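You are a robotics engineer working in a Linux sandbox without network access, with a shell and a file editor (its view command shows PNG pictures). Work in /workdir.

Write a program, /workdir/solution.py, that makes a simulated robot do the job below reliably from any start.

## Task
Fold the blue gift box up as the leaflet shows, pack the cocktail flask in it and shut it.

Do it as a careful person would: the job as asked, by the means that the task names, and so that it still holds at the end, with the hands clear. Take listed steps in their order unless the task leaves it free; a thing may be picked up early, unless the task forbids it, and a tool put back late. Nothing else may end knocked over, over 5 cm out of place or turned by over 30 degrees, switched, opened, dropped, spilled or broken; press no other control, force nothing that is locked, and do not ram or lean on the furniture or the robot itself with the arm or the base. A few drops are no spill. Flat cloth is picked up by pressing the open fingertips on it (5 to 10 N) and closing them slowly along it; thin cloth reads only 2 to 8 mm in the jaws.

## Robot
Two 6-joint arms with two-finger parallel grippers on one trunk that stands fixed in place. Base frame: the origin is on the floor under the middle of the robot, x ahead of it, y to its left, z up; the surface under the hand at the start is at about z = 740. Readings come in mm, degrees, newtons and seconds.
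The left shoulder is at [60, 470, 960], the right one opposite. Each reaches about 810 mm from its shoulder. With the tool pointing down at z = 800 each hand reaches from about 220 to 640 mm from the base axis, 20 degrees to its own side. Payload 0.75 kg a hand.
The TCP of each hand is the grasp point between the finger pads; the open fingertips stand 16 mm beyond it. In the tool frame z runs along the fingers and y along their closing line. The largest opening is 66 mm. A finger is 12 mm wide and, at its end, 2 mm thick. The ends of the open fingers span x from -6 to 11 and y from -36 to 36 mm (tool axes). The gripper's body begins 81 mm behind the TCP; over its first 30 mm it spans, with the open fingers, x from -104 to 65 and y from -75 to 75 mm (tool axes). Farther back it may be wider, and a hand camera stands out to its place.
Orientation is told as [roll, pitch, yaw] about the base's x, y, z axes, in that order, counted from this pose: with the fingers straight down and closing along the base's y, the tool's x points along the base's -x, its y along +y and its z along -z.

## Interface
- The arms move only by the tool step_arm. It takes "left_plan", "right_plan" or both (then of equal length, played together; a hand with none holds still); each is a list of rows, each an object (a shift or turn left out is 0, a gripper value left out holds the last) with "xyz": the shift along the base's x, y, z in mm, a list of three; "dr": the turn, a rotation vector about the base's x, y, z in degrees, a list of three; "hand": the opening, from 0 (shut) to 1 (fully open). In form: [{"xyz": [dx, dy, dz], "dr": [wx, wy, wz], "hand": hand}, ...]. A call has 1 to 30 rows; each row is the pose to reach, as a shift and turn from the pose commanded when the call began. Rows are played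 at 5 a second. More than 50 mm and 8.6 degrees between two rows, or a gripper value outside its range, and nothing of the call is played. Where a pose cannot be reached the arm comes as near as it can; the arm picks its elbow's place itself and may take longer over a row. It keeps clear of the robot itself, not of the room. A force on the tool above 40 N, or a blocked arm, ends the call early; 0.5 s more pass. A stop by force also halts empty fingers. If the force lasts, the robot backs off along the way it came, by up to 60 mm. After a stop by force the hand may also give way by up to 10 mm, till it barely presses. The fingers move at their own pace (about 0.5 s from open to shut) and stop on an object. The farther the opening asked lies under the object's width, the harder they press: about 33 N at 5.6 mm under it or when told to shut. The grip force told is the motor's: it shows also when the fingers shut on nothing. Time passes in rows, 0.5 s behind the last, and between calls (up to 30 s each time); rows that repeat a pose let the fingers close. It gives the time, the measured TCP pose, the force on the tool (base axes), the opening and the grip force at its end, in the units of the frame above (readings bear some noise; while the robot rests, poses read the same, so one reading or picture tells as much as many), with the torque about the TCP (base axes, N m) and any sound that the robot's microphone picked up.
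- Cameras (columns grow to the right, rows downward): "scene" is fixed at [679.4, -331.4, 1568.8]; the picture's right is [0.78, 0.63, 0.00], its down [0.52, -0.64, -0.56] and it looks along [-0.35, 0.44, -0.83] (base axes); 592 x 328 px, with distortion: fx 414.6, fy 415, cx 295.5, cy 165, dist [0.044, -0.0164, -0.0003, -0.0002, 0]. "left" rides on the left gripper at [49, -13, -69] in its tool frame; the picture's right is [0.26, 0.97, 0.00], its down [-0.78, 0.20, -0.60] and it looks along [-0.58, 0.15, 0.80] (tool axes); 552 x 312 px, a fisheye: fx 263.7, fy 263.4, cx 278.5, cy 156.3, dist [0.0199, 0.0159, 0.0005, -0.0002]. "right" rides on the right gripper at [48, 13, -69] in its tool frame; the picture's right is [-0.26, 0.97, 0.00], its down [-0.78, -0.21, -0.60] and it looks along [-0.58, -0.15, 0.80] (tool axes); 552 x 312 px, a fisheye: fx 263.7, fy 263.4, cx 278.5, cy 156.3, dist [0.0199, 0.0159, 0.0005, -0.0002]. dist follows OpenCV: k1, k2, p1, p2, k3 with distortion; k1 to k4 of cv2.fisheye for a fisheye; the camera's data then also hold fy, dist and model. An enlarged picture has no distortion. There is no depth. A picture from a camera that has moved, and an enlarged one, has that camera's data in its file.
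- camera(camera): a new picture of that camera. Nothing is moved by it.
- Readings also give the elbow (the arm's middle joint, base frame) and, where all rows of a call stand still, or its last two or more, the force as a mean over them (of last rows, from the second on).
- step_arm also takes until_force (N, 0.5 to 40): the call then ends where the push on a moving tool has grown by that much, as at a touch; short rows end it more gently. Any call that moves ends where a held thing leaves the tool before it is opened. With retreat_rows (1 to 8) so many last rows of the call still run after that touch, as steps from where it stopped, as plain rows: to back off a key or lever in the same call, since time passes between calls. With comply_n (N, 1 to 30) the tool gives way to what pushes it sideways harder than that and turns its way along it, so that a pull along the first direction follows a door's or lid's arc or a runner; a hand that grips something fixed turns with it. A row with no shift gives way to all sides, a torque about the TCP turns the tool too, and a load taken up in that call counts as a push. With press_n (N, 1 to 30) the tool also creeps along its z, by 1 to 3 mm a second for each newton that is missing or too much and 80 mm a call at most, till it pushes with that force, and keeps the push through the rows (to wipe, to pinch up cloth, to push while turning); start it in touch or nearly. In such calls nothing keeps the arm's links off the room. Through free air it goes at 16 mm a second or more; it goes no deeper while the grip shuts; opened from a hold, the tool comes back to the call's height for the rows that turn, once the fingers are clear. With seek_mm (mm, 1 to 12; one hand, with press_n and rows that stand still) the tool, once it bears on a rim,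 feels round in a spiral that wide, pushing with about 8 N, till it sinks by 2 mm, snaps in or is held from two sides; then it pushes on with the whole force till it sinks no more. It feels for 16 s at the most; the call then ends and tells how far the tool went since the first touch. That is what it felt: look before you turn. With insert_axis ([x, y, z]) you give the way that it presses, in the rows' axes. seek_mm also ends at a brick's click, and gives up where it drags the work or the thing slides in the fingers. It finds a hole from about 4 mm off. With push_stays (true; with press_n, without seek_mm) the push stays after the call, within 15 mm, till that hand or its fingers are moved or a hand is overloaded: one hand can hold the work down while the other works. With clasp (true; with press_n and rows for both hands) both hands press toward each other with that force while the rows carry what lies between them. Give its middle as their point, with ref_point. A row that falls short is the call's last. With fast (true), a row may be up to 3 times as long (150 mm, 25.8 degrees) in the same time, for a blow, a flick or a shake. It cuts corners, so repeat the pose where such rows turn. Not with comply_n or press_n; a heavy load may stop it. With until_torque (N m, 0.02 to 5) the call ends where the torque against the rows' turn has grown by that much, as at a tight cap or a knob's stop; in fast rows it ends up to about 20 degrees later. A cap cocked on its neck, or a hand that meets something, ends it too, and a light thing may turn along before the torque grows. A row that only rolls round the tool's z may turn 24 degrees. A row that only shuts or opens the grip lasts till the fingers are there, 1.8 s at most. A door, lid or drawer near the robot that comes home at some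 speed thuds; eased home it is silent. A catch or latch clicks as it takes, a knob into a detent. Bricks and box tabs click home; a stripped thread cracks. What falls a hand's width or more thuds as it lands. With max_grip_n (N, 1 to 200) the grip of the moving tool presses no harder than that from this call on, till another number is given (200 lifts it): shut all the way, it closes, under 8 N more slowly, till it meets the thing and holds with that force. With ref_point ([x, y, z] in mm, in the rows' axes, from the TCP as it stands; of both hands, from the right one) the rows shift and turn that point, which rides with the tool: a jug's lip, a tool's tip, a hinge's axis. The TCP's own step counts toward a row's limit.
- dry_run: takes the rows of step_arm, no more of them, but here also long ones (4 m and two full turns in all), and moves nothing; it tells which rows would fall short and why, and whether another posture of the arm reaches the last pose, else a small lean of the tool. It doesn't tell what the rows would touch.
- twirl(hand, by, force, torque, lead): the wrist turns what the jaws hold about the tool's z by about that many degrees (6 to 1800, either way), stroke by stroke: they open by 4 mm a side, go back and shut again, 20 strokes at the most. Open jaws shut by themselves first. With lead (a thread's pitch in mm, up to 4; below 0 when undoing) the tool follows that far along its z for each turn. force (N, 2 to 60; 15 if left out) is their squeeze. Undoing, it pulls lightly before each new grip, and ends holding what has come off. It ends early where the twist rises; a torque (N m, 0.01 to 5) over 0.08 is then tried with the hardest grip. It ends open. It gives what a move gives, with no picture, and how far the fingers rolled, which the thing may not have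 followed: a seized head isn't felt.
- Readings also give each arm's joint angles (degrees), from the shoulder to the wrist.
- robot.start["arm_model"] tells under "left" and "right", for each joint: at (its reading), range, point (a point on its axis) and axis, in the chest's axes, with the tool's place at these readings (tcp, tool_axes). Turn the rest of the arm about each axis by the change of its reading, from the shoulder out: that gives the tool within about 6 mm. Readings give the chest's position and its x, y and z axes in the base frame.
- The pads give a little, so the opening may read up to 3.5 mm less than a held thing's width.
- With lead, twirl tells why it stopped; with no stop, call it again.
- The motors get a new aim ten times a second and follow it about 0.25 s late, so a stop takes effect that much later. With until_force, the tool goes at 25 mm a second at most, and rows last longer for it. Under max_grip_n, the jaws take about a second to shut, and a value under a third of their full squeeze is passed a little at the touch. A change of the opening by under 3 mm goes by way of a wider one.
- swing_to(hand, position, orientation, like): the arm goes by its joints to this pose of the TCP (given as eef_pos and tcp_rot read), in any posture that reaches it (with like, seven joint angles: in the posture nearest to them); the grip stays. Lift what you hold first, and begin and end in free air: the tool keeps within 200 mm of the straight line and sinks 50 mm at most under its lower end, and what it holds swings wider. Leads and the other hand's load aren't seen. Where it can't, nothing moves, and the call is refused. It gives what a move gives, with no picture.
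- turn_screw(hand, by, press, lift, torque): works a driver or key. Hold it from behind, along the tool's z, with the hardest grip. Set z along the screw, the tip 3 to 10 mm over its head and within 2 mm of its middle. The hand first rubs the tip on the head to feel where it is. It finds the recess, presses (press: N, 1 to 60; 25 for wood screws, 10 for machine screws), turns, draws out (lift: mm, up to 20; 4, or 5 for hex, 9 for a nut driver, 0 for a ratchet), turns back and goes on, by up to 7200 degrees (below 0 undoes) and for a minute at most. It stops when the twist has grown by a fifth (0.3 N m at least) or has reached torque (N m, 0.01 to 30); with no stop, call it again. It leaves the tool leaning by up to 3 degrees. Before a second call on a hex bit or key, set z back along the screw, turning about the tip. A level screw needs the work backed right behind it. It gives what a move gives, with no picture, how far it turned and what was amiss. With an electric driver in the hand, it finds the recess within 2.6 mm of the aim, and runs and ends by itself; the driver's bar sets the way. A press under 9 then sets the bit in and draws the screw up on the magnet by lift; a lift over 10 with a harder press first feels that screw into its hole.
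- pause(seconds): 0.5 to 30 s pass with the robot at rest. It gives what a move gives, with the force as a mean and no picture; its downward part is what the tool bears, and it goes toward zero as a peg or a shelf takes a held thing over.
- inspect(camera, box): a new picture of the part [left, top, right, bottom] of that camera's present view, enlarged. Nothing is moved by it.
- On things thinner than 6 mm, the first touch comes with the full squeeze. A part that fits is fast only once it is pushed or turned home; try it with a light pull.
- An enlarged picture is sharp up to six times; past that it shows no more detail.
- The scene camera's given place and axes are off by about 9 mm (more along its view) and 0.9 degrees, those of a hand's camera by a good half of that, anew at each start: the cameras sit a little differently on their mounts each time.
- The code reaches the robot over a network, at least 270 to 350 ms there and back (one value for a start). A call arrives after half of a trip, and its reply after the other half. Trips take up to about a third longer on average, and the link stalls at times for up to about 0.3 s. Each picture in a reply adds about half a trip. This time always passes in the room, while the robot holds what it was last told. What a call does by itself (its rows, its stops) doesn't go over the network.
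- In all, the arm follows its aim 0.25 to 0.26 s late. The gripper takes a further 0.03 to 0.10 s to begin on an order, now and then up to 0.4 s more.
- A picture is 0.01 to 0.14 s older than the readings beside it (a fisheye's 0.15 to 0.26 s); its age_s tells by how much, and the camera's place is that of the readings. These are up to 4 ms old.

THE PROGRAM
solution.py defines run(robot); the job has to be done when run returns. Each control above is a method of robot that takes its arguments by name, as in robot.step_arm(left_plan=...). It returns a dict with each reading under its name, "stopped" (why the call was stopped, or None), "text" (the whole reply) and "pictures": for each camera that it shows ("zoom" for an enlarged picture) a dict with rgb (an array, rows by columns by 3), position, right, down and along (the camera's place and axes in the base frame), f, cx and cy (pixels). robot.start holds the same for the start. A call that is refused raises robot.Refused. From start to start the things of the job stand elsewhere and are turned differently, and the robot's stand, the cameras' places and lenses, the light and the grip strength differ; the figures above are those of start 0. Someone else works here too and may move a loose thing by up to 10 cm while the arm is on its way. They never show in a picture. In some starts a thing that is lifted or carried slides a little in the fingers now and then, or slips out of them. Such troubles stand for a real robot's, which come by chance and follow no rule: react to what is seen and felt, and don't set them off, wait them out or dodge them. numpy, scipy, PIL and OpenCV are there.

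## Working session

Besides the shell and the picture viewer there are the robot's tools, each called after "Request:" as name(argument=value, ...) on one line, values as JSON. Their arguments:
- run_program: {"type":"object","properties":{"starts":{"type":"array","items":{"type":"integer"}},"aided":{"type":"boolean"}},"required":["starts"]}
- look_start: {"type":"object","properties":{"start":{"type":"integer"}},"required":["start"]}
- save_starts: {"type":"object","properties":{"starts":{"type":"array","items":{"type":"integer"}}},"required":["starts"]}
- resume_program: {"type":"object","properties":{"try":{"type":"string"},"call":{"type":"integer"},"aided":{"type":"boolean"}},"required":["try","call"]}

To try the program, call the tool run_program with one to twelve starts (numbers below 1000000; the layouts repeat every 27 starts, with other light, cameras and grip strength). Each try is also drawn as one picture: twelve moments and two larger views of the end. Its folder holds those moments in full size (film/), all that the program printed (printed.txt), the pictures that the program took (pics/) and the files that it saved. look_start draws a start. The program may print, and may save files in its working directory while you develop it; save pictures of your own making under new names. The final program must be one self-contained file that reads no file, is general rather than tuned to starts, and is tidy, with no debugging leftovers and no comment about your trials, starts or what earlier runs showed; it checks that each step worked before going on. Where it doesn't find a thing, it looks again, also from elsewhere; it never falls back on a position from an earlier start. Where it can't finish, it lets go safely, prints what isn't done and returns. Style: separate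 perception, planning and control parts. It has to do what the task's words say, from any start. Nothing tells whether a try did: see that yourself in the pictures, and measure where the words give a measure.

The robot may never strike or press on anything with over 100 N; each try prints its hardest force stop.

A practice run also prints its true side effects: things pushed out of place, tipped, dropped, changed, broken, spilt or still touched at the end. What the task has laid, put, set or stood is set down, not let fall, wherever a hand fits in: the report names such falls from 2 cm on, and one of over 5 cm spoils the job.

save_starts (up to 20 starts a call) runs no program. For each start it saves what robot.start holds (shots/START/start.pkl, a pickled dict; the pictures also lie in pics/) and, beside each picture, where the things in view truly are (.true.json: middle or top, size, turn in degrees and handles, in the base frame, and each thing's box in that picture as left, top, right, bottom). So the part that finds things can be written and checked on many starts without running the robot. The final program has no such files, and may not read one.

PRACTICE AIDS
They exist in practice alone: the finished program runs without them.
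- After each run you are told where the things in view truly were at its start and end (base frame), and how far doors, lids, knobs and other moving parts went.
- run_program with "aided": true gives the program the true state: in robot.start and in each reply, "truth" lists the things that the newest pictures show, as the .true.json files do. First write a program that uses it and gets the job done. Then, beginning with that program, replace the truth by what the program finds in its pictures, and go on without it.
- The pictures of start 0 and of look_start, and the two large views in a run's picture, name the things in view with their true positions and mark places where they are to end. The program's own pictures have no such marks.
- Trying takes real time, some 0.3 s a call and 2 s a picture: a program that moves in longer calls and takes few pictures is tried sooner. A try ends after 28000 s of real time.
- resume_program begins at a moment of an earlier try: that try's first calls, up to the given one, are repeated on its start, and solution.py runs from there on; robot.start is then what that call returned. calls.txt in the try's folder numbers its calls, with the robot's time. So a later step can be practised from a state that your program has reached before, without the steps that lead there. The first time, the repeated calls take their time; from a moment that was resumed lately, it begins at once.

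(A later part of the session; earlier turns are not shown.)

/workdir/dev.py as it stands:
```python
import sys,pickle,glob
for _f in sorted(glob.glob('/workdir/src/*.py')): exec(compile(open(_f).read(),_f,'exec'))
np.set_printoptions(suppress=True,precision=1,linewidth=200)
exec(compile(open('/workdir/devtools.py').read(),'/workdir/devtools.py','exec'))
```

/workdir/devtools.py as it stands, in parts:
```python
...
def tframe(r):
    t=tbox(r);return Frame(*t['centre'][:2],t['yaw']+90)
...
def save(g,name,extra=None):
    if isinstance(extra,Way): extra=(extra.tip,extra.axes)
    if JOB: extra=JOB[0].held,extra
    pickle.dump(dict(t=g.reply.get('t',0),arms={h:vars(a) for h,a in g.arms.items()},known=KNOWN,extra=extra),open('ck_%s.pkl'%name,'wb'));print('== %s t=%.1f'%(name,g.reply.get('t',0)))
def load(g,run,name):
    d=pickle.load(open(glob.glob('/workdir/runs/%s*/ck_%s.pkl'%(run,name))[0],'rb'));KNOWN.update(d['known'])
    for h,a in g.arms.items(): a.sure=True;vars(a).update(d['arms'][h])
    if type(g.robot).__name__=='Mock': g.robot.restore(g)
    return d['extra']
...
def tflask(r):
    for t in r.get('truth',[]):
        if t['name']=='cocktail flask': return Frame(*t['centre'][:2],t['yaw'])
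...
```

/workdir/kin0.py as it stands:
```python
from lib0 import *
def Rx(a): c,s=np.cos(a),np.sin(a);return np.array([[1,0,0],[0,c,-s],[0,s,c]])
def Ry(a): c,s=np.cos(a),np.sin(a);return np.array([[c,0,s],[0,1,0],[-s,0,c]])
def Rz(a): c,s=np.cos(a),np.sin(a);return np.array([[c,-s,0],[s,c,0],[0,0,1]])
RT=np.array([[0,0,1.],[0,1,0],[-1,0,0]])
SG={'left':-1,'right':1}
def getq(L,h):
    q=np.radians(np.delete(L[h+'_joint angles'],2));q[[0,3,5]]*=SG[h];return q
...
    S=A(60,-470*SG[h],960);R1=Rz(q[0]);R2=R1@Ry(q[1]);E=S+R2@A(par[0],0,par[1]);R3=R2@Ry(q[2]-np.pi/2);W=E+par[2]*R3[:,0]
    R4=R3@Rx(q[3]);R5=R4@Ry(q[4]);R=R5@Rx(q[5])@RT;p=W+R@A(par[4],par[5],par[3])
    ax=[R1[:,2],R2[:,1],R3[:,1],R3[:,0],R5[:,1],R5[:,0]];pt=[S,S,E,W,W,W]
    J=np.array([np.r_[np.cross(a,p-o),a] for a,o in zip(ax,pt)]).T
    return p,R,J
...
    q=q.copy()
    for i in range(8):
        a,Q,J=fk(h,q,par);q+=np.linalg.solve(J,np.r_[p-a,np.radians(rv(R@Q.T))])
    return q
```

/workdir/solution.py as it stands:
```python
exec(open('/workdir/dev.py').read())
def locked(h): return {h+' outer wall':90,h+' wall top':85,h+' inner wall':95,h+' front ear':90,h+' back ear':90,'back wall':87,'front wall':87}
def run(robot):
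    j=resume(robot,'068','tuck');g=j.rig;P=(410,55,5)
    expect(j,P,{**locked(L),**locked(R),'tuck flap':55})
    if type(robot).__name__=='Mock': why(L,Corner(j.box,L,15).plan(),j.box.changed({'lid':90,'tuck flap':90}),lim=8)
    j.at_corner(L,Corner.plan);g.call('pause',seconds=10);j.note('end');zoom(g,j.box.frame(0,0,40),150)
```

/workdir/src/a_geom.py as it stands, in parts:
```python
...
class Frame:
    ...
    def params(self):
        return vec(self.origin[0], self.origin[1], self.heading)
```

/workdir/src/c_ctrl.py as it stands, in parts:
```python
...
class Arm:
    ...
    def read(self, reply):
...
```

Request:
resume_program(try="068_start9", call=265, aided=true)

```text
start 9: the program ran to its end; ended at 653 s after 14 calls; force stops 0; side effects: none; picture: runs/073_start9/film.png
truly, at the start (base frame, mm): blue gift box middle [314.0, 98.0, 741.0], turned -86.0 degrees; cocktail flask middle [482.0, -138.0, 752.0], turned -127.0 degrees; blue gift box inside top [318.0, 98.0, 743.0], turned -86.0 degrees; blue gift box right inner wall middle [324.0, -73.0, 741.0], turned to 0.0 degrees (shut 90.0, open 0.0); blue gift box right wall top middle [322.0, -45.0, 741.0], turned to -0.0 degrees (shut 90.0, open 0.0); blue gift box right outer wall middle [321.0, -16.0, 741.0], turned to -0.0 degrees (shut 90.0, open 0.0); blue gift box left outer wall middle [307.0, 212.0, 741.0], turned to -0.0 degrees (shut 90.0, open 0.0); blue gift box right back ear middle [396.0, -5.0, 741.0], turned to 0.0 degrees (shut 90.0, open 0.0); blue gift box back wall middle [391.0, 102.0, 741.0], turned to -0.0 degrees (shut 90.0, open 0.0); blue gift box left back ear middle [382.0, 209.0, 741.0], turned to 0.0 degrees (shut 90.0, open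 0.0); blue gift box left wall top middle [305.0, 240.0, 741.0], turned to -0.0 degrees (shut 90.0, open 0.0); blue gift box front wall middle [237.0, 93.0, 741.0], turned to 0.0 degrees (shut 90.0, open 0.0); blue gift box left front ear middle [231.0, 200.0, 741.0], turned to -0.0 degrees (shut 90.0, open 0.0); blue gift box right front ear middle [245.0, -14.0, 741.0], turned to -0.0 degrees (shut 90.0, open 0.0); blue gift box left inner wall middle [303.0, 268.0, 741.0], turned to 0.0 degrees (shut 90.0, open 0.0); blue gift box lid middle [466.0, 107.0, 741.0], turned to -0.0 degrees (shut 90.0, open 0.0)
truly, at the end (base frame, mm): blue gift box middle [415.0, 55.0, 741.0], turned -87.0 degrees; cocktail flask middle [421.0, 53.0, 754.0], turned -87.0 degrees; blue gift box inside top [419.0, 55.0, 743.0], turned -87.0 degrees; blue gift box lid middle [416.0, 55.0, 790.0], turned to 91.1 degrees (shut 90.0, open 0.0); blue gift box left wall top middle [410.0, 140.0, 793.0], turned to 81.9 degrees (shut 90.0, open 0.0); blue gift box left lid wing middle [411.0, 132.0, 772.0], turned to 88.9 degrees (shut 90.0, open 0.0); blue gift box tuck flap middle [366.0, 51.0, 766.0], turned to 88.1 degrees (shut 90.0, open 0.0); blue gift box front wall middle [361.0, 51.0, 767.0], turned to 82.8 degrees (shut 90.0, open 0.0); blue gift box left front ear middle [378.0, 138.0, 768.0], turned to 89.4 degrees (shut 90.0, open 0.0); blue gift box left inner wall middle [410.0, 136.0, 769.0], turned to 97.2 degrees (shut 90.0, open 0.0); blue gift box left outer wall middle [410.0, 143.0, 767.0], turned to 89.5 degrees (shut 90.0, open 0.0); blue gift box left back ear middle [439.0, 141.0, 765.0], turned to 89.4 degrees (shut 90.0, open 0.0); blue gift box back wall middle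 [466.0, 58.0, 767.0], turned to 91.5 degrees (shut 90.0, open 0.0); blue gift box right wall top middle [421.0, -31.0, 793.0], turned to 85.3 degrees (shut 90.0, open 0.0); blue gift box right lid wing middle [420.0, -23.0, 772.0], turned to 88.8 degrees (shut 90.0, open 0.0); blue gift box right inner wall middle [420.0, -27.0, 768.0], turned to 93.9 degrees (shut 90.0, open 0.0)
truly, parts that move: blue gift box right inner wall turns from 90 (shut) to 0 (open) degrees: 0 at the start, 0 to 93.9 on the way, 93.9 at the end; blue gift box right wall top turns from 90 (shut) to 0 (open) degrees: -0 at the start, -0 to 85.3 on the way, 85.3 at the end; blue gift box right outer wall turns from 90 (shut) to 0 (open) degrees: -0 at the start, -0 to 89.4 on the way, 89.4 at the end; blue gift box left outer wall turns from 90 (shut) to 0 (open) degrees: -0 at the start, -0 to 89.5 on the way, 89.5 at the end; blue gift box right back ear turns from 90 (shut) to 0 (open) degrees: 0 at the start, 0 to 89.4 on the way, 89.4 at the end; blue gift box back wall turns from 90 (shut) to 0 (open) degrees: -0 at the start, -0 to 91.5 on the way, 91.5 at the end; blue gift box left back ear turns from 90 (shut) to 0 (open) degrees: 0 at the start, 0 to 89.4 on the way, 89.4 at the end; blue gift box left wall top turns from 90 (shut) to 0 (open) degrees: -0 at the start, -0 to 82 on the way, 81.9 at the end
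rooms [-99.   8. -99.   4.]  bw=88 fw=83 lbe=89 lfe=89 liw=97 llw=89 low=90 lwt=82 rbe=89 rfe=89 riw=94 rlw=87 row=89 rwt=85 tf=54 box 413 55 741 h4 t0 
near [ 53.2  -1.9 182.2] e[-1.2 -4.   4.4] 0.5 F[ 0. -1.  3.] g47.9 
down [ 15.5   1.5 139.3] e[-1.2  1.5 -2.1] 0.5 F[ 11. -12.   1.] g47.9 bw=91 l=12 tf=89 
down [  7.1   2.1 123. ] e[1.1 2.1 2.3] 0.3 F[ 7. -7.  4.] g46.2 bw=92 l=19 tf=102 
leaning [ -8.9   2.2 106.9] e[1.8 1.9 1.3] 0.1 F[ 6. -6. -0.] g39.5 l=36 tf=110 box 412 54 741 h4 t0 
leaning [-25.9   1.3  85.7] e[-1.   1.  -0.9] 0.1 F[ 3. -5.  0.] g50.7 l=53 rfe=90 rlw=88 tf=97 box 414 54 741 h4 t0 
entering [-31.4   2.4  71. ] e[-1.   2.2 -3.5] 0.4 F[ 1. -0.  4.] g47.9 l=65 tf=96 box 415 54 741 h4 t0 
entered [-31.8   2.5  67.1] e[1.7 1.8 3.7] 0.6 F[-1.  1. 12.] g49.3 l=67 tf=98 box 416 54 742 h4 t0 
loose [-36.9   2.8  67. ] e[ 1.5  3.1 -2. ] 0.8 F[-3.  4.  5.] g47.3 l=78 tf=96 box 415 54 741 h3 t0 
shut [-38.7   5.   56.7] e[ 0.7  5.4 -3.9] 1.2 F[-6.  5.  9.] g46.8 l=91 rlw=89 tf=88 box 415 55 741 h3 t0 
held [-38.8   5.1  56.8] e[ 0.5  5.5 -3.8] 1.2 F[-0.  0.  5.] g46.8 
off [-27.   25.1 128.5] e[ 1.2  1.3 -0.2] 0.2 F[ 1. -2. -5.] g47.0 
end
```

```bash
cd /workdir
cp -r src tmp/src_073; cat vis0.py; cat tmp/cal.py; cat runs/008_start9/solution.py; cat src/a_geom.py
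```

```text
from kin0 import *
from scipy.optimize import least_squares
from scipy.ndimage import map_coordinates
HALF=[(246.7,0),(246.7,52),(245,60),(240.5,66.5),(234,70.7),(226,72),(202.5,72),(202.5,77.5),(195.5,78.5),(181,118.5),(147.5,118.5),(124.5,105.5),(116,98.5),(110,91),(106,84),(104.8,77.5),
 (102.8,77.5),(102.8,85),(100.5,85.5),(99,107),(84.5,131.5),(59,131.5),(55,127.5),(55,86),(52,86),(53,95),(53,139.4),(48.7,140),(45.5,194),(10,194),(8.5,196.5),(-8.5,196.5),(-10,194),(-45.5,194),(-48.7,140),(-53,139.4),(-53,95),(-52,86),(-55,86),(-55,127.5),(-59,131.5),(-84.5,131.5),(-99,107),(-100.5,85.5),(-102,85),(-102,10.7),(-96.5,9.2),(-92.7,5.3),(-91.3,0)]
OUT=np.array(HALF+[(x,-y) for x,y in HALF[-2:0:-1]],float)
def sample(poly,step=5,minlen=8):
    P=[];N=[]
    for a,b in zip(poly,np.roll(poly,-1,0)):
        L=np.linalg.norm(b-a)
        if L<minlen: continue
        n=max(1,int((L-3)/step));t=(np.arange(n)+.5)/n*(L-3)/L+1.5/L
        P+=list(a+t[:,None]*(b-a));N+=[A(b[1]-a[1],a[0]-b[0])/L]*n
    return np.array(P),np.array(N)
def camR(c): 
    R=np.stack([c['right'],c['down'],c['along']],1);u,_,v=np.linalg.svd(R);return u@v
def proj(c,Pc):
    x,y,z=Pc[...,0],Pc[...,1],Pc[...,2];m=c.get('model')
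    if m=='fisheye':
        r=np.hypot(x,y)+1e-9;t=np.arctan2(r,z);k=c['dist'];s=t*(1+k[0]*t**2+k[1]*t**4+k[2]*t**6+k[3]*t**8)/r;u,v=x*s,y*s
    else:
        z=np.maximum(z,1e-3);u,v=x/z,y/z
        if m=='radial':
            k=c['dist'];r=np.minimum(u*u+v*v,1.5);s=1+k[0]*r+k[1]*r*r+k[4]*r**3;u,v=u*s+2*k[2]*u*v+k[3]*(r+2*u*u),v*s+k[2]*(r+2*v*v)+2*k[3]*u*v
    return np.stack([c['cx']+c['f']*u,c['cy']+c.get('fy',c['f'])*v],-1)
def blueness(rgb):
    f=cv2.GaussianBlur(rgb.astype('f4'),(0,0),.7);return (f[...,2]-f[...,0])/(f[...,2]+f[...,0]+20),f.max(2)
def edges(c,S,R,t,P,N,rad):
    uv=proj(c,(P-t)@R);n=proj(c,(P+N-t)@R)-uv
    T=np.c_[-N[:,1],N[:,0],N[:,2]];tg=proj(c,(P+T-t)@R)-uv;tg/=np.linalg.norm(tg,axis=1)[:,None]+1e-9
    n=n-tg*(n*tg).sum(1)[:,None];n/=np.linalg.norm(n,axis=1)[:,None]+1e-9
    o=np.arange(-rad-4,rad+4.1,.5);q=uv[:,None]+o[None,:,None]*n[:,None]
    s=map_coordinates(S,[q[...,1],q[...,0]],order=1,cval=0)
    a,b=s[:,:-12],s[:,12:]
    sc=np.minimum(a-.06,-b-.04);g=(s[:,4:-8]-s[:,8:-4])*(sc>0)*np.exp(-.5*(o[6:-6]/(rad*1.0))**2)
    k=g.argmax(1);i=np.arange(len(P));ok=g[i,k]>.05
    k2=np.clip(k[:,None]+np.arange(0,13),0,len(o)-1);w=s[i[:,None],k2];fr=np.clip((w-w[:,-1:])/(w[:,:1]-w[:,-1:]+1e-6),0,1)
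    d=o[k]+(fr.sum(1)-.5)*.5
    return ok,uv+d[:,None]*n,n
def fitcam(c,B,rads=(40,30,20,12,8,5,3,3)):
    S,V=blueness(c['rgb']);S=S*(V>.35*np.percentile(V,90))
    p,n=sample(OUT);P=np.c_[p,np.full(len(p),2.)]@B.R.T+B.c;N=np.c_[n,0*n[:,0]]@B.R.T
    R0_,t0=camR(c),np.array(c['position']);x=np.zeros(6)
    for rad in rads:
        ok,e,nn=edges(c,S,Rv(x[3:])@R0_,t0+x[:3],P,N,rad)
        if ok.sum()<15: return None
        f=lambda x:np.r_[((proj(c,(P[ok]-t0-x[:3])@(Rv(x[3:])@R0_))-e[ok])*nn[ok]).sum(1),x[:3]/(20 if rad<10 else 3),x[3:]/6]
        r=least_squares(f,x,loss='soft_l1' if rad>10 else 'cauchy',f_scale=max(.6,rad/8));x=r.x
    res=r.fun[:-6];cov=np.linalg.inv(r.jac.T@r.jac)*.25
    return x,(abs(res)<1).sum(),ok.sum(),np.median(abs(res)),np.sqrt(np.diag(cov)),(p[ok],res,e[ok],nn[ok])
def draw(c,B,x):
    im=cv2.resize(c['rgb'][...,::-1],None,fx=2,fy=2);p,n=sample(OUT,2,0);P=np.c_[p,np.full(len(p),2.)]@B.R.T+B.c
    for u in proj(c,(P-c['position']-x[:3])@(Rv(x[3:])@camR(c)))*2+.5:
        if abs(u).max()<3000: cv2.circle(im,(int(u[0]),int(u[1])),1,(0,0,255),-1)
    return im
def truthframe(T):
    T={t['name'][14:]:t for t in T if t['name'].startswith('blue')}
    M={'':(0,0),'back wall':(77,0),'front wall':(-76.8,0),'lid':(152.3,0),'tuck flap':(224.3,0)}
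    for s,n in((1,'left '),(-1,'right ')):
        for k,v in{'back ear':(75.6,107.15),'front ear':(-75.7,107.15),'inner wall':(0,170.9),'lid wing':(153.4,95.25),'outer wall':(0,114.05),'wall top':(0,142.9)}.items(): M[n+k]=(v[0],s*v[1])
    a=np.array([M[k] for k in M if k in T]);b=np.array([T[k]['centre'][:2] for k in M if k in T])
    z=((b-b.mean(0))@[1,1j]*np.conj((a-a.mean(0))@[1,1j])).sum();th=np.degrees(np.angle(z))
    return Frame(b.mean(0)-Rv([0,0,th])[:2,:2]@a.mean(0),th)
import sys;sys.path.insert(0,'.')
from vis0 import *
np.set_printoptions(precision=2)
ALL=pickle.load(open('tmp/pnp.pkl','rb'))
def grav(h,q):
    p,R,J=fk(h,q); W=p-199.8*R[:,2];c=W+90*R[:,2]-15*R[:,0];g=A(0,0,-1)
    return np.array([(J[:3,j]+np.cross(J[3:,j],c-p))@g/1000 for j in range(6)])
for st in (25,9,21):
  for h in('left','right'):
    D=[a for a in ALL if a[0]==st and a[1]==h]
    pre=[]
    for _,_,q,c,x,(p,res,e,nn),B,o in D:
        L=o[2];tp=np.array(L[h+'_eef_pos']);R=rpy2R(L[h+'_tcp_rot']);q=ik(h,tp,R,q)
        J=fk(h,q)[2].copy();J[:3]/=1000;T=-J.T@np.r_[L[h+'_ft_force'],L[h+'_torque']]
        m=abs(res)<1
        pre.append((q,R.T@(c['position']-tp),R.T@camR(c),c,np.c_[p[m],np.full(m.sum(),2.)]@B.R.T+B.c,e[m],nn[m],grav(h,q),x))
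    def pose(x,d,mode):
        q,ct,cR,c,P,e,nn,g,_=d
        dq=x[:6]+(x[12:18]*g if mode>=1 else 0)+(x[18:24]*np.tanh(g/.01) if mode>=2 else 0)
        p,R,_=fk(h,q+np.radians(dq));return p+R@(ct+x[6:9]),R@Rv(x[9:12])@cR,p,R
    for mode in (0,1,2):
        def f(x):
            r=[]
            for d in pre:
                t,R,_,_=pose(x,d,mode);r.append(((proj(d[3],(d[4]-t)@R)-d[5])*d[6]).sum(1))
            return np.r_[np.concatenate(r),x[:6]/3,x[6:9]/4,x[9:12]/.5,x[12:18]/10,x[18:]/1]
        r=least_squares(f,np.zeros(24));x=r.x
        er=[]
        for d in pre:
            t,R,p,Rt=pose(x,d,mode);t2=d[3]['position']+d[8][:3];R2=Rv(d[8][3:])@camR(d[3]);pt=t+R[:,2]*150
            er.append(np.r_[t2+R2@R.T@(pt-t)-pt,rv(R2@R.T)])
        print(st,h[0],mode,'px %.2f'%r.fun[:-24].std(),'dq',x[:6],'cam',x[6:12],*(['g',x[13:18]] if mode else []),*(['bl',x[19:24]] if mode>1 else []),'err',np.std(er,0)[:3])
import sys,os
sys.path.insert(0,'/workdir')
from lib0 import *
def run(robot):
    b=Bot(robot);B=boxframe(robot.start);rng=np.random.default_rng(0);out=[];pics=[]
    def rec(tag): out.append((tag,dict(b.cmd),{k:v for k,v in b.last.items() if k not in('pictures','truth','text')},b.last['text']))
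    park={'left':(A(250,500,1000),rpy2R([0,0,0])),'right':(A(330,-480,1000),rpy2R([0,0,0]))}
    b.go(left=park['left'],right=park['right'])
    for h,s in(('left',1),('right',-1)):
        for i in range(14):
            P=A(rng.uniform(260,420),rng.uniform(-30,160) if s>0 else rng.uniform(-130,50),rng.uniform(830,920))
            R=rpy2R([-s*rng.uniform(10,45),rng.uniform(-20,15),0])@Rv([0,0,rng.uniform(-60,60)+s*50])
            b.go(**{h:(P,R,1)},hold=2);rec(h)
            r=b.call('camera',camera=h);pics.append((h,out[-1],r['pictures'][h]))
            for j in range(3):
                d=unit(rng.normal(size=3));w=rng.normal(size=3)*rng.choice([0,1])
                for k in range(3):
                    b.go(**{h:(b.cmd[h][0]+d*rng.uniform(2,8),Rv(w)@b.cmd[h][1])});rec(h)
            b.call('pause',seconds=1);rec(h+' pause')
        b.go(**{h:park[h]})
    pickle.dump((out,pics,{k:v for k,v in robot.start.items()}),open('id.pkl','wb'))
from functools import lru_cache
from itertools import product

import numpy as np
import cv2
from scipy.ndimage import map_coordinates
from scipy.optimize import least_squares
from scipy.spatial.distance import cdist
from scipy.spatial.transform import Rotation

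# ----------------------------------------------------------------------------
# Geometry and kinematics (mm; angles in degrees unless they are joint angles)
# ----------------------------------------------------------------------------
HANDS = ("left", "right")
SIDE = {"left": 1, "right": -1}
OTHER = {"left": "right", "right": "left"}
TABLE_Z = 740.0
UP = np.array([0.0, 0.0, 1.0])
TIP = 16.0
MAX_GAP = 66.0
TOOL_DOWN = np.diag([-1.0, 1.0, -1.0])
FLANGE = np.array([[0.0, 0, 1], [0, 1, 0], [-1, 0, 0]])
JOINT_MIN = np.radians([-175, -104, 2, -175, -105, -175])
JOINT_MAX = np.radians([175, 70, 178, 175, 126, 175])
SAFE_MIN = np.radians([-165, -95, 24, -160, -98, -166])
SAFE_MAX = np.radians([165, 66, 165, 160, 120, 166])
STRAIGHT_WRIST = np.radians(12)
UPPER_ARM, FOREARM, HAND_LENGTH = (59.55, 0.0, 300.0), 300.0, 199.8 + TIP


def vec(*values):
    return np.array(values, float)


def unit(v):
    v = np.asarray(v, float)
    return v / (np.linalg.norm(v) + 1e-12)


def sind(a):
    return np.sin(np.radians(a))


def cosd(a):
    return np.cos(np.radians(a))


def wrap(a):
    return (a + 180.0) % 360.0 - 180.0


def turn(rotvec):
    return cv2.Rodrigues(np.radians(np.asarray(rotvec, float)))[0]


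def turn_of(matrix):
    return Rotation.from_matrix(matrix).as_rotvec(degrees=True)


def rot_x(a):
    c, s = np.cos(a), np.sin(a)
    return np.array([[1, 0, 0], [0, c, -s], [0, s, c]])


def rot_y(a):
    c, s = np.cos(a), np.sin(a)
    return np.array([[c, 0, s], [0, 1, 0], [-s, 0, c]])


def rot_z(a):
    c, s = np.cos(a), np.sin(a)
    return np.array([[c, -s, 0], [s, c, 0], [0, 0, 1]])


def from_rpy(rpy):
    return Rotation.from_euler("xyz", rpy, degrees=True).as_matrix() @ TOOL_DOWN


def to_rpy(axes):
    return Rotation.from_matrix(axes @ TOOL_DOWN).as_euler("xyz", degrees=True)


def tool_axes(z, x=None, y=None):
    """Tool axes with the fingers along z and the x or y axis near the given one."""
    z = unit(z)
    x = unit(np.cross(y, z)) if x is None else unit(x - z * (z @ x))
    return np.stack([x, np.cross(z, x), z], 1)


def shoulder_of(hand):
    return vec(60.0, 470.0 * SIDE[hand], 960.0)


def chain(hand, q):
    """Elbow, wrist, fingertip, tool axes and the six joint axes."""
    waist = rot_z(q[0])
    upper = waist @ rot_y(q[1])
    fore = upper @ rot_y(q[2] - np.pi / 2)
    pitched = fore @ rot_x(q[3]) @ rot_y(q[4])
    axes = pitched @ rot_x(q[5]) @ FLANGE
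    elbow = shoulder_of(hand) + upper @ UPPER_ARM
    wrist = elbow + FOREARM * fore[:, 0]
    joints = np.array([waist[:, 2], upper[:, 1], fore[:, 1], fore[:, 0], pitched[:, 1], pitched[:, 0]])
    return elbow, wrist, wrist + HAND_LENGTH * axes[:, 2], axes, joints


def forward(hand, q):
    """Pose of the point midway between the fingertips."""
    return chain(hand, q)[2:4]


def jacobian(hand, q):
    elbow, wrist, tip, _, joints = chain(hand, q)
    origins = np.array([shoulder_of(hand)] * 2 + [elbow] + [wrist] * 3)
    return np.vstack([np.cross(joints, tip - origins).T, joints.T])


def inverse(hand, tip, axes, near):
    """Joint angles (elbow up) for a fingertip pose, nearest to `near`; None if out of reach."""
    d = tip - HAND_LENGTH * axes[:, 2] - shoulder_of(hand)
    upper, span = np.linalg.norm(UPPER_ARM), np.linalg.norm(d)
    if not 60.0 < span < upper + FOREARM - 0.5:
        return None
    kink = np.arctan2(UPPER_ARM[0], UPPER_ARM[2])
    q0 = np.arctan2(d[1], d[0])
    q1 = (np.arctan2(np.hypot(d[0], d[1]), d[2]) - kink
          - np.arccos((upper ** 2 + span ** 2 - FOREARM ** 2) / (2 * upper * span)))
    q2 = np.pi + kink - np.arccos((upper ** 2 + FOREARM ** 2 - span ** 2) / (2 * upper * FOREARM))
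    m = (rot_z(q0) @ rot_y(q1 + q2 - np.pi / 2)).T @ axes @ FLANGE.T
    options = []
    for s in (1, -1):
        q = vec(q0, q1, q2, np.arctan2(s * m[1, 0], -s * m[2, 0]),
                s * np.arccos(np.clip(m[0, 0], -1, 1)), np.arctan2(s * m[0, 1], s * m[0, 2]))
        options.append(near + (q - near + np.pi) % (2 * np.pi) - np.pi)
    return min(options, key=lambda q: np.abs(q - near).sum())


class Frame:
    """A frame lying on the table: x, y and heading."""

    def __init__(self, x, y, heading):
        self.origin = vec(x, y, TABLE_Z)
        self.heading = float(heading)
        self.axes = rot_z(np.radians(heading))

    def __call__(self, *p):
        return self.origin + self.dir(*p)

    def dir(self, *p):
        return (np.asarray(p[0], float) if len(p) == 1 else vec(*p)) @ self.axes.T

    def local(self, p):
        return (np.asarray(p) - self.origin) @ self.axes

    def params(self):
        return vec(self.origin[0], self.origin[1], self.heading)
```

```bash
cd /workdir; cat mock.py; cat dev.py; cat kin0.py | head -50; python -c "
import pickle
d=pickle.load(open('shots/9/start.pkl','rb'))
for k,v in d['pictures'].items(): print(k,{a:(b if a!='rgb' else b.shape) for a,b in v.items()})
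"; cat runs/072_start9/pics/345_zoom.json; stat -c '%y %n' runs/06[0-9]_start9/printed.txt runs/07*/printed.txt
```

```text
# offline kinematic stand-in for the robot: python3 mock.py START [file]
import sys,pickle,json,os,copy,runpy
exec(open('/workdir/dev.py').read())
class Mock:
    class Refused(Exception): pass
    def __init__(s,st,grip=None):
        d='/workdir/shots/%d/'%(st%27);s.start=pickle.load(open(d+'start.pkl','rb'))
        s.start['truth']=json.load(open(d+'pics/000_scene.true.json'))['things']
        s.a={h:Arm(h) for h in HANDS};s.t=0;s.n=0;s.trace=[]
        for a in s.a.values(): a.read(s.start);a.restart();a.hand_cmd=1
    def reply(s):
        r={'stopped':None,'text':'','t':s.t,'truth':s.start['truth'],'pictures':{}};s.n+=1
        for h,a in s.a.items():
            p,R=forward(h,a.q);q=np.degrees(a.q);q[[0,3,5]]*=-SIDE[h]
            r.update({h+'_eef_pos':p-16*R[:,2],h+'_tcp_rot':to_rpy(R),h+'_joint angles':np.insert(q,2,0),h+'_finger_gap':a.gap,h+'_ft_force':np.zeros(3),h+'_torque':np.zeros(3),h+'_finger_force':0})
        return r
    def go(s,a,p,R,near=None):
        q=inverse(a.hand,p,R,a.q if near is None else near)
        if q is None: print('MOCK: out of reach',a.hand,p);return
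        q=q-a.sag(q);a.q=q-np.clip(q-a.q,-FRICTION,FRICTION)
    def step_arm(s,left_plan=None,right_plan=None,**k):
        n=len(left_plan or right_plan);assert n<=30
        last={h:(np.zeros(3),np.eye(3)) for h in HANDS};base={h:s.a[h].command for h in HANDS}
        for i in range(n):
            for h,pl in zip(HANDS,(left_plan,right_plan)):
                if not pl: continue
                a=s.a[h];r=pl[i];d=np.array(r.get('xyz',(0.,0,0)));T=turn(r.get('dr',(0,0,0)));m=3 if k.get('fast') else 1
                if np.linalg.norm(d-last[h][0])>50*m or np.linalg.norm(turn_of(T@last[h][1].T))>8.6*m: raise s.Refused('row too long %s %d'%(h,i))
                last[h]=d,T;R=T@base[h][1];p=base[h][0]-16*base[h][1][:,2]+d+16*R[:,2]
                s.go(a,p,R);a.command=p,R
                if 'hand' in r:a.gap=66*r['hand']
            s.trace.append((s.n,{h:(a.q.copy(),a.gap) for h,a in s.a.items()}))
        s.t+=.2*n+.9;return s.reply()
    def swing_to(s,hand,position,orientation,like):
        a=s.a[hand];R=from_rpy(orientation);p=np.array(position)+16*R[:,2];q=np.radians(np.delete(like,2));q[[0,3,5]]*=-SIDE[hand]
        s.go(a,p,R,q);a.command=p,R;s.t+=2;return s.reply()
    def restore(s,g):
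        for h,a in g.arms.items(): vars(s.a[h]).update(copy.deepcopy(vars(a)))
        if os.path.exists('/workdir/tmp/mockbox.txt'): s.setbox(*eval(open('/workdir/tmp/mockbox.txt').read()))
        g.reply=s.reply()
    def setbox(s,p,ang={}):
        s.ang={**getattr(s,'ang',{}),**ang};s.start['truth']=[dict(name='blue gift box',centre=[p[0],p[1],741],yaw=p[2]-90,tilt=0)]+[dict(name='blue gift box '+k,now=v) for k,v in s.ang.items()]
    def pause(s,seconds): s.t+=seconds;return s.reply()
    def camera(s,camera,**k):
        r=s.reply();r['pictures']={camera:s.start['pictures'][camera],'zoom':s.start['pictures'][camera]};return r
    inspect=camera
if __name__=='__main__':
    st=int(sys.argv[1]);d='/tmp/mock_start%d'%st;os.makedirs(d,exist_ok=True);os.chdir(d)
    m=Mock(st);runpy.run_path(sys.argv[2] if len(sys.argv)>2 else '/workdir/solution.py')['run'](m);print('MOCK done: %d calls %.0f s'%(m.n,m.t))
import sys,pickle,glob
for _f in sorted(glob.glob('/workdir/src/*.py')): exec(compile(open(_f).read(),_f,'exec'))
np.set_printoptions(suppress=True,precision=1,linewidth=200)
exec(compile(open('/workdir/devtools.py').read(),'/workdir/devtools.py','exec'))
from lib0 import *
def Rx(a): c,s=np.cos(a),np.sin(a);return np.array([[1,0,0],[0,c,-s],[0,s,c]])
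def Ry(a): c,s=np.cos(a),np.sin(a);return np.array([[c,0,s],[0,1,0],[-s,0,c]])
def Rz(a): c,s=np.cos(a),np.sin(a);return np.array([[c,-s,0],[s,c,0],[0,0,1]])
RT=np.array([[0,0,1.],[0,1,0],[-1,0,0]])
SG={'left':-1,'right':1}
def getq(L,h):
    q=np.radians(np.delete(L[h+'_joint angles'],2));q[[0,3,5]]*=SG[h];return q
def fk(h,q,par=(59.55,300,300,199.8,0,0)):
    S=A(60,-470*SG[h],960);R1=Rz(q[0]);R2=R1@Ry(q[1]);E=S+R2@A(par[0],0,par[1]);R3=R2@Ry(q[2]-np.pi/2);W=E+par[2]*R3[:,0]
    R4=R3@Rx(q[3]);R5=R4@Ry(q[4]);R=R5@Rx(q[5])@RT;p=W+R@A(par[4],par[5],par[3])
    ax=[R1[:,2],R2[:,1],R3[:,1],R3[:,0],R5[:,1],R5[:,0]];pt=[S,S,E,W,W,W]
    J=np.array([np.r_[np.cross(a,p-o),a] for a,o in zip(ax,pt)]).T
    return p,R,J
def ik(h,p,R,q,par=(59.55,300,300,199.8,0,0)):
    q=q.copy()
    for i in range(8):
        a,Q,J=fk(h,q,par);q+=np.linalg.solve(J,np.r_[p-a,np.radians(rv(R@Q.T))])
    return q
scene {'position': array([ -62.1, -284.6, 1582.1]), 'right': array([ 0.6616, -0.7499,  0.    ]), 'down': array([-0.5528, -0.4877, -0.6756]), 'along': array([ 0.5067,  0.447 , -0.7372]), 'f': 434.1, 'cx': 295.5, 'cy': 165.0, 'fy': 434.5, 'dist': array([ 0.044 , -0.0164, -0.0003, -0.0002,  0.    ]), 'model': 'radial', 'age_s': 0.021, 'rgb': (328, 592, 3)}
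right {'position': array([ 294.2,  -73.2, 1070.5]), 'right': array([ 0.2522,  0.9676, -0.015 ]), 'down': array([ 0.7812, -0.1945,  0.5931]), 'along': array([ 0.571 , -0.1613, -0.8049]), 'f': 263.7, 'cx': 278.5, 'cy': 156.3, 'fy': 263.4, 'dist': array([ 0.0199,  0.0159,  0.0005, -0.0002]), 'model': 'fisheye', 'age_s': 0.218, 'rgb': (312, 552, 3)}
left {'position': array([ 272.4,  136.9, 1078.1]), 'right': array([-0.2528,  0.9675,  0.0102]), 'down': array([0.7812, 0.1978, 0.5921]), 'along': array([ 0.5708,  0.1577, -0.8058]), 'f': 263.7, 'cx': 278.5, 'cy': 156.3, 'fy': 263.4, 'dist': array([ 0.0199,  0.0159,  0.0005, -0.0002]), 'model': 'fisheye', 'age_s': 0.223, 'rgb': (312, 552, 3)}
{"position": [-62.1, -284.6, 1582.1], "right": [0.6616, -0.7499, 0.0], "down": [-0.5528, -0.4877, -0.6756], "along": [0.5067, 0.447, -0.7372], "f": 1934.8, "cx": 180.5, "cy": -56.1, "age_s": 0.034}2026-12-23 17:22:58.666515631 +0000 runs/060_start9/printed.txt
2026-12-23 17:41:28.066667431 +0000 runs/061_start9/printed.txt
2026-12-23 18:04:56.102402575 +0000 runs/062_start9/printed.txt
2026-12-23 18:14:58.402375527 +0000 runs/063_start9/printed.txt
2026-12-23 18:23:24.866352782 +0000 runs/064_start9/printed.txt
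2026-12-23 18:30:44.374333044 +0000 runs/065_start9/printed.txt
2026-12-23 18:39:18.334309963 +0000 runs/066_start9/printed.txt
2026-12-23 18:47:29.929080073 +0000 runs/067_start9/printed.txt
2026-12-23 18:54:53.731432430 +0000 runs/068_start9/printed.txt
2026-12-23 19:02:23.186247771 +0000 runs/069_start9/printed.txt
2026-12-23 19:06:27.763281748 +0000 runs/070_start9/printed.txt
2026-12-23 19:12:01.010628611 +0000 runs/071_start9/printed.txt
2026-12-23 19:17:02.118208299 +0000 runs/072_start9/printed.txt
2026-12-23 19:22:31.690193498 +0000 runs/073_start9/printed.txt
```

```bash
cd /workdir; python tmp/cal.py 2>&1 | grep " 0 px"; python - <<'E'
exec(open('dev.py').read())
import json
from PIL import Image
W=Image.new('RGB',(1776,1476))
for s in range(27):
    d=pickle.load(open('shots/%d/start.pkl'%s,'rb'));T=json.load(open('shots/%d/pics/000_scene.true.json'%s))['things']
    r={'truth':T};F=tframe(r);fl=tflask(r);lf=[t for t in T if 'leaf' in t['name']]
    c=d['pictures']['scene']
    print(s,'box',F.params().round(),'flask',fl and fl.params().round(),'leaf',[(t['centre'][:2],t.get('yaw')) for t in lf],'cam',c['position'].round(),'f',c['f'],[t['name'] for t in T if not t['name'].startswith(('blue','cocktail','leaf'))])
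    W.paste(Image.fromarray(c['rgb']).resize((444,246)),(s%4*444,s//4*210))
W.save('tmp/a.png')
E
```

```text
25 l 0 px 0.90 dq [-0.33  0.92 -0.94  3.01  2.11 -2.1 ] cam [ 4.57 -3.74 -3.59 -0.14  0.16  0.03] err [1.08 0.87 0.77]
25 r 0 px 0.47 dq [-0.95 -0.3   0.15  3.73 -0.64  3.24] cam [ 1.45 -4.77 -1.67 -0.   -0.03 -0.09] err [1.01 0.77 0.59]
9 l 0 px 0.68 dq [ 1.22 -0.17  0.11 -4.5  -0.7   2.25] cam [ 0.87  4.86  2.74  0.11 -0.34 -0.01] err [0.57 0.75 0.66]
9 r 0 px 0.45 dq [-1.37 -0.16 -0.67  3.49  2.33 -0.33] cam [ 1.27 -3.05 -0.69 -0.42  0.63  0.08] err [0.52 0.76 0.53]
21 l 0 px 0.35 dq [ 0.62  0.06  0.02 -1.69  0.17  3.87] cam [  5.17  -7.54 -12.97  -0.48  -0.09   0.22] err [0.7  0.92 0.46]
21 r 0 px 0.43 dq [ 0.77  0.01 -0.09 -1.29 -0.48  2.37] cam [-2.96  1.74  8.82  0.16 -0.43 -0.09] err [0.51 0.59 0.33]
0 box [323. 154.   8.] flask [499. -77. 152.] leaf [([484.0, 506.0], -38.0)] cam [ 679. -331. 1569.] f 414.6 []
1 box [377.  21.  27.] flask [625. -81. 167.] leaf [] cam [ 687. -653. 1382.] f 434.1 []
2 box [345. 110.  76.] flask [ 600. -119.  -43.] leaf [([659.0, 301.0], -53.0)] cam [ 622. -493. 1493.] f 394.3 []
3 box [307.  38.  62.] flask [ 610. -123.   51.] leaf [] cam [ 363. -267. 1670.] f 309.5 []
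4 box [302.  90.  26.] flask [ 333. -138.    9.] leaf [([648.0, 83.0], -109.0)] cam [ 124.  663. 1391.] f 404.0 []
5 box [441.  75. 142.] flask [ 349. -243.   48.] leaf [] cam [ 176.  691. 1356.] f 389.9 []
6 box [337. 106.  44.] flask [556. -93.  94.] leaf [([601.0, 495.0], -37.0)] cam [ 869. -787. 1609.] f 434.1 []
7 box [268. 176.  76.] flask [581. -93.  52.] leaf [([540.0, 413.0], -46.0)] cam [  826. -1285.  1304.] f 434.1 []
8 box [328.  87.  -4.] flask [546. -92. -19.] leaf [] cam [ 325.  670. 1576.] f 417.6 []
9 box [314.  98.   4.] flask [ 482. -138. -127.] leaf [] cam [ -62. -285. 1582.] f 434.1 []
10 box [313. 168.  52.] flask [553.  86. 171.] leaf [([620.0, 385.0], -43.0)] cam [ 695. -601. 1691.] f 434.1 []
11 box [276.  34.  42.] flask [592.  53. 150.] leaf [] cam [ 637. -330. 1555.] f 434.1 []
12 box [350.  83.  29.] flask [551. -80. 117.] leaf [] cam [ 654. -878. 1588.] f 434.1 []
13 box [295. 158.  79.] flask [593. -15. -23.] leaf [([613.0, 318.0], -60.0)] cam [ 414. -606. 1315.] f 434.1 []
14 box [423.  28.  66.] flask [ 571. -138.  176.] leaf [] cam [  332. -1006.  1482.] f 434.1 []
15 box [355. 112.  -4.] flask [ 468.  -98. -145.] leaf [] cam [ 244. -538. 1410.] f 434.1 []
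16 box [351. 129.  10.] flask [ 499. -113.  -14.] leaf [] cam [ 115.  661. 1428.] f 362.3 []
17 box [354. 156.  18.] flask [636. -67.  14.] leaf [([641.0, 371.0], -41.0)] cam [ 655. -892. 1478.] f 426.4 []
18 box [293. 114.  19.] flask [450. -79. -98.] leaf [] cam [ -97.  108. 2017.] f 434.1 []
19 box [259. 261.  60.] flask [ 527.  -45. -171.] leaf [([582.0, 395.0], -60.0)] cam [ 316. -740. 1594.] f 434.1 []
20 box [274. 130.  14.] flask [482. -26. 131.] leaf [] cam [ 537. -529. 1432.] f 413.1 []
21 box [309.  55.  16.] flask [491. -91. -29.] leaf [] cam [  -1.   48. 2034.] f 434.1 []
22 box [362. 147. -14.] flask [ 416. -171.  -66.] leaf [] cam [ 130. 1228. 2017.] f 434.1 []
23 box [386.  81.  70.] flask [343. -81. -53.] leaf [] cam [ 131.  891. 1360.] f 434.1 []
24 box [271. 159.  19.] flask [505. -29. -20.] leaf [([502.0, 543.0], -48.0)] cam [ 276.    1. 1791.] f 370.0 []
25 box [365.  58.  59.] flask [ 637.   93. -133.] leaf [([544.0, 420.0], -36.0)] cam [ 760. -355. 1455.] f 434.1 []
26 box [336.  86.  17.] flask [ 500. -146.  -11.] leaf [] cam [  96. -912. 1507.] f 434.1 []
```

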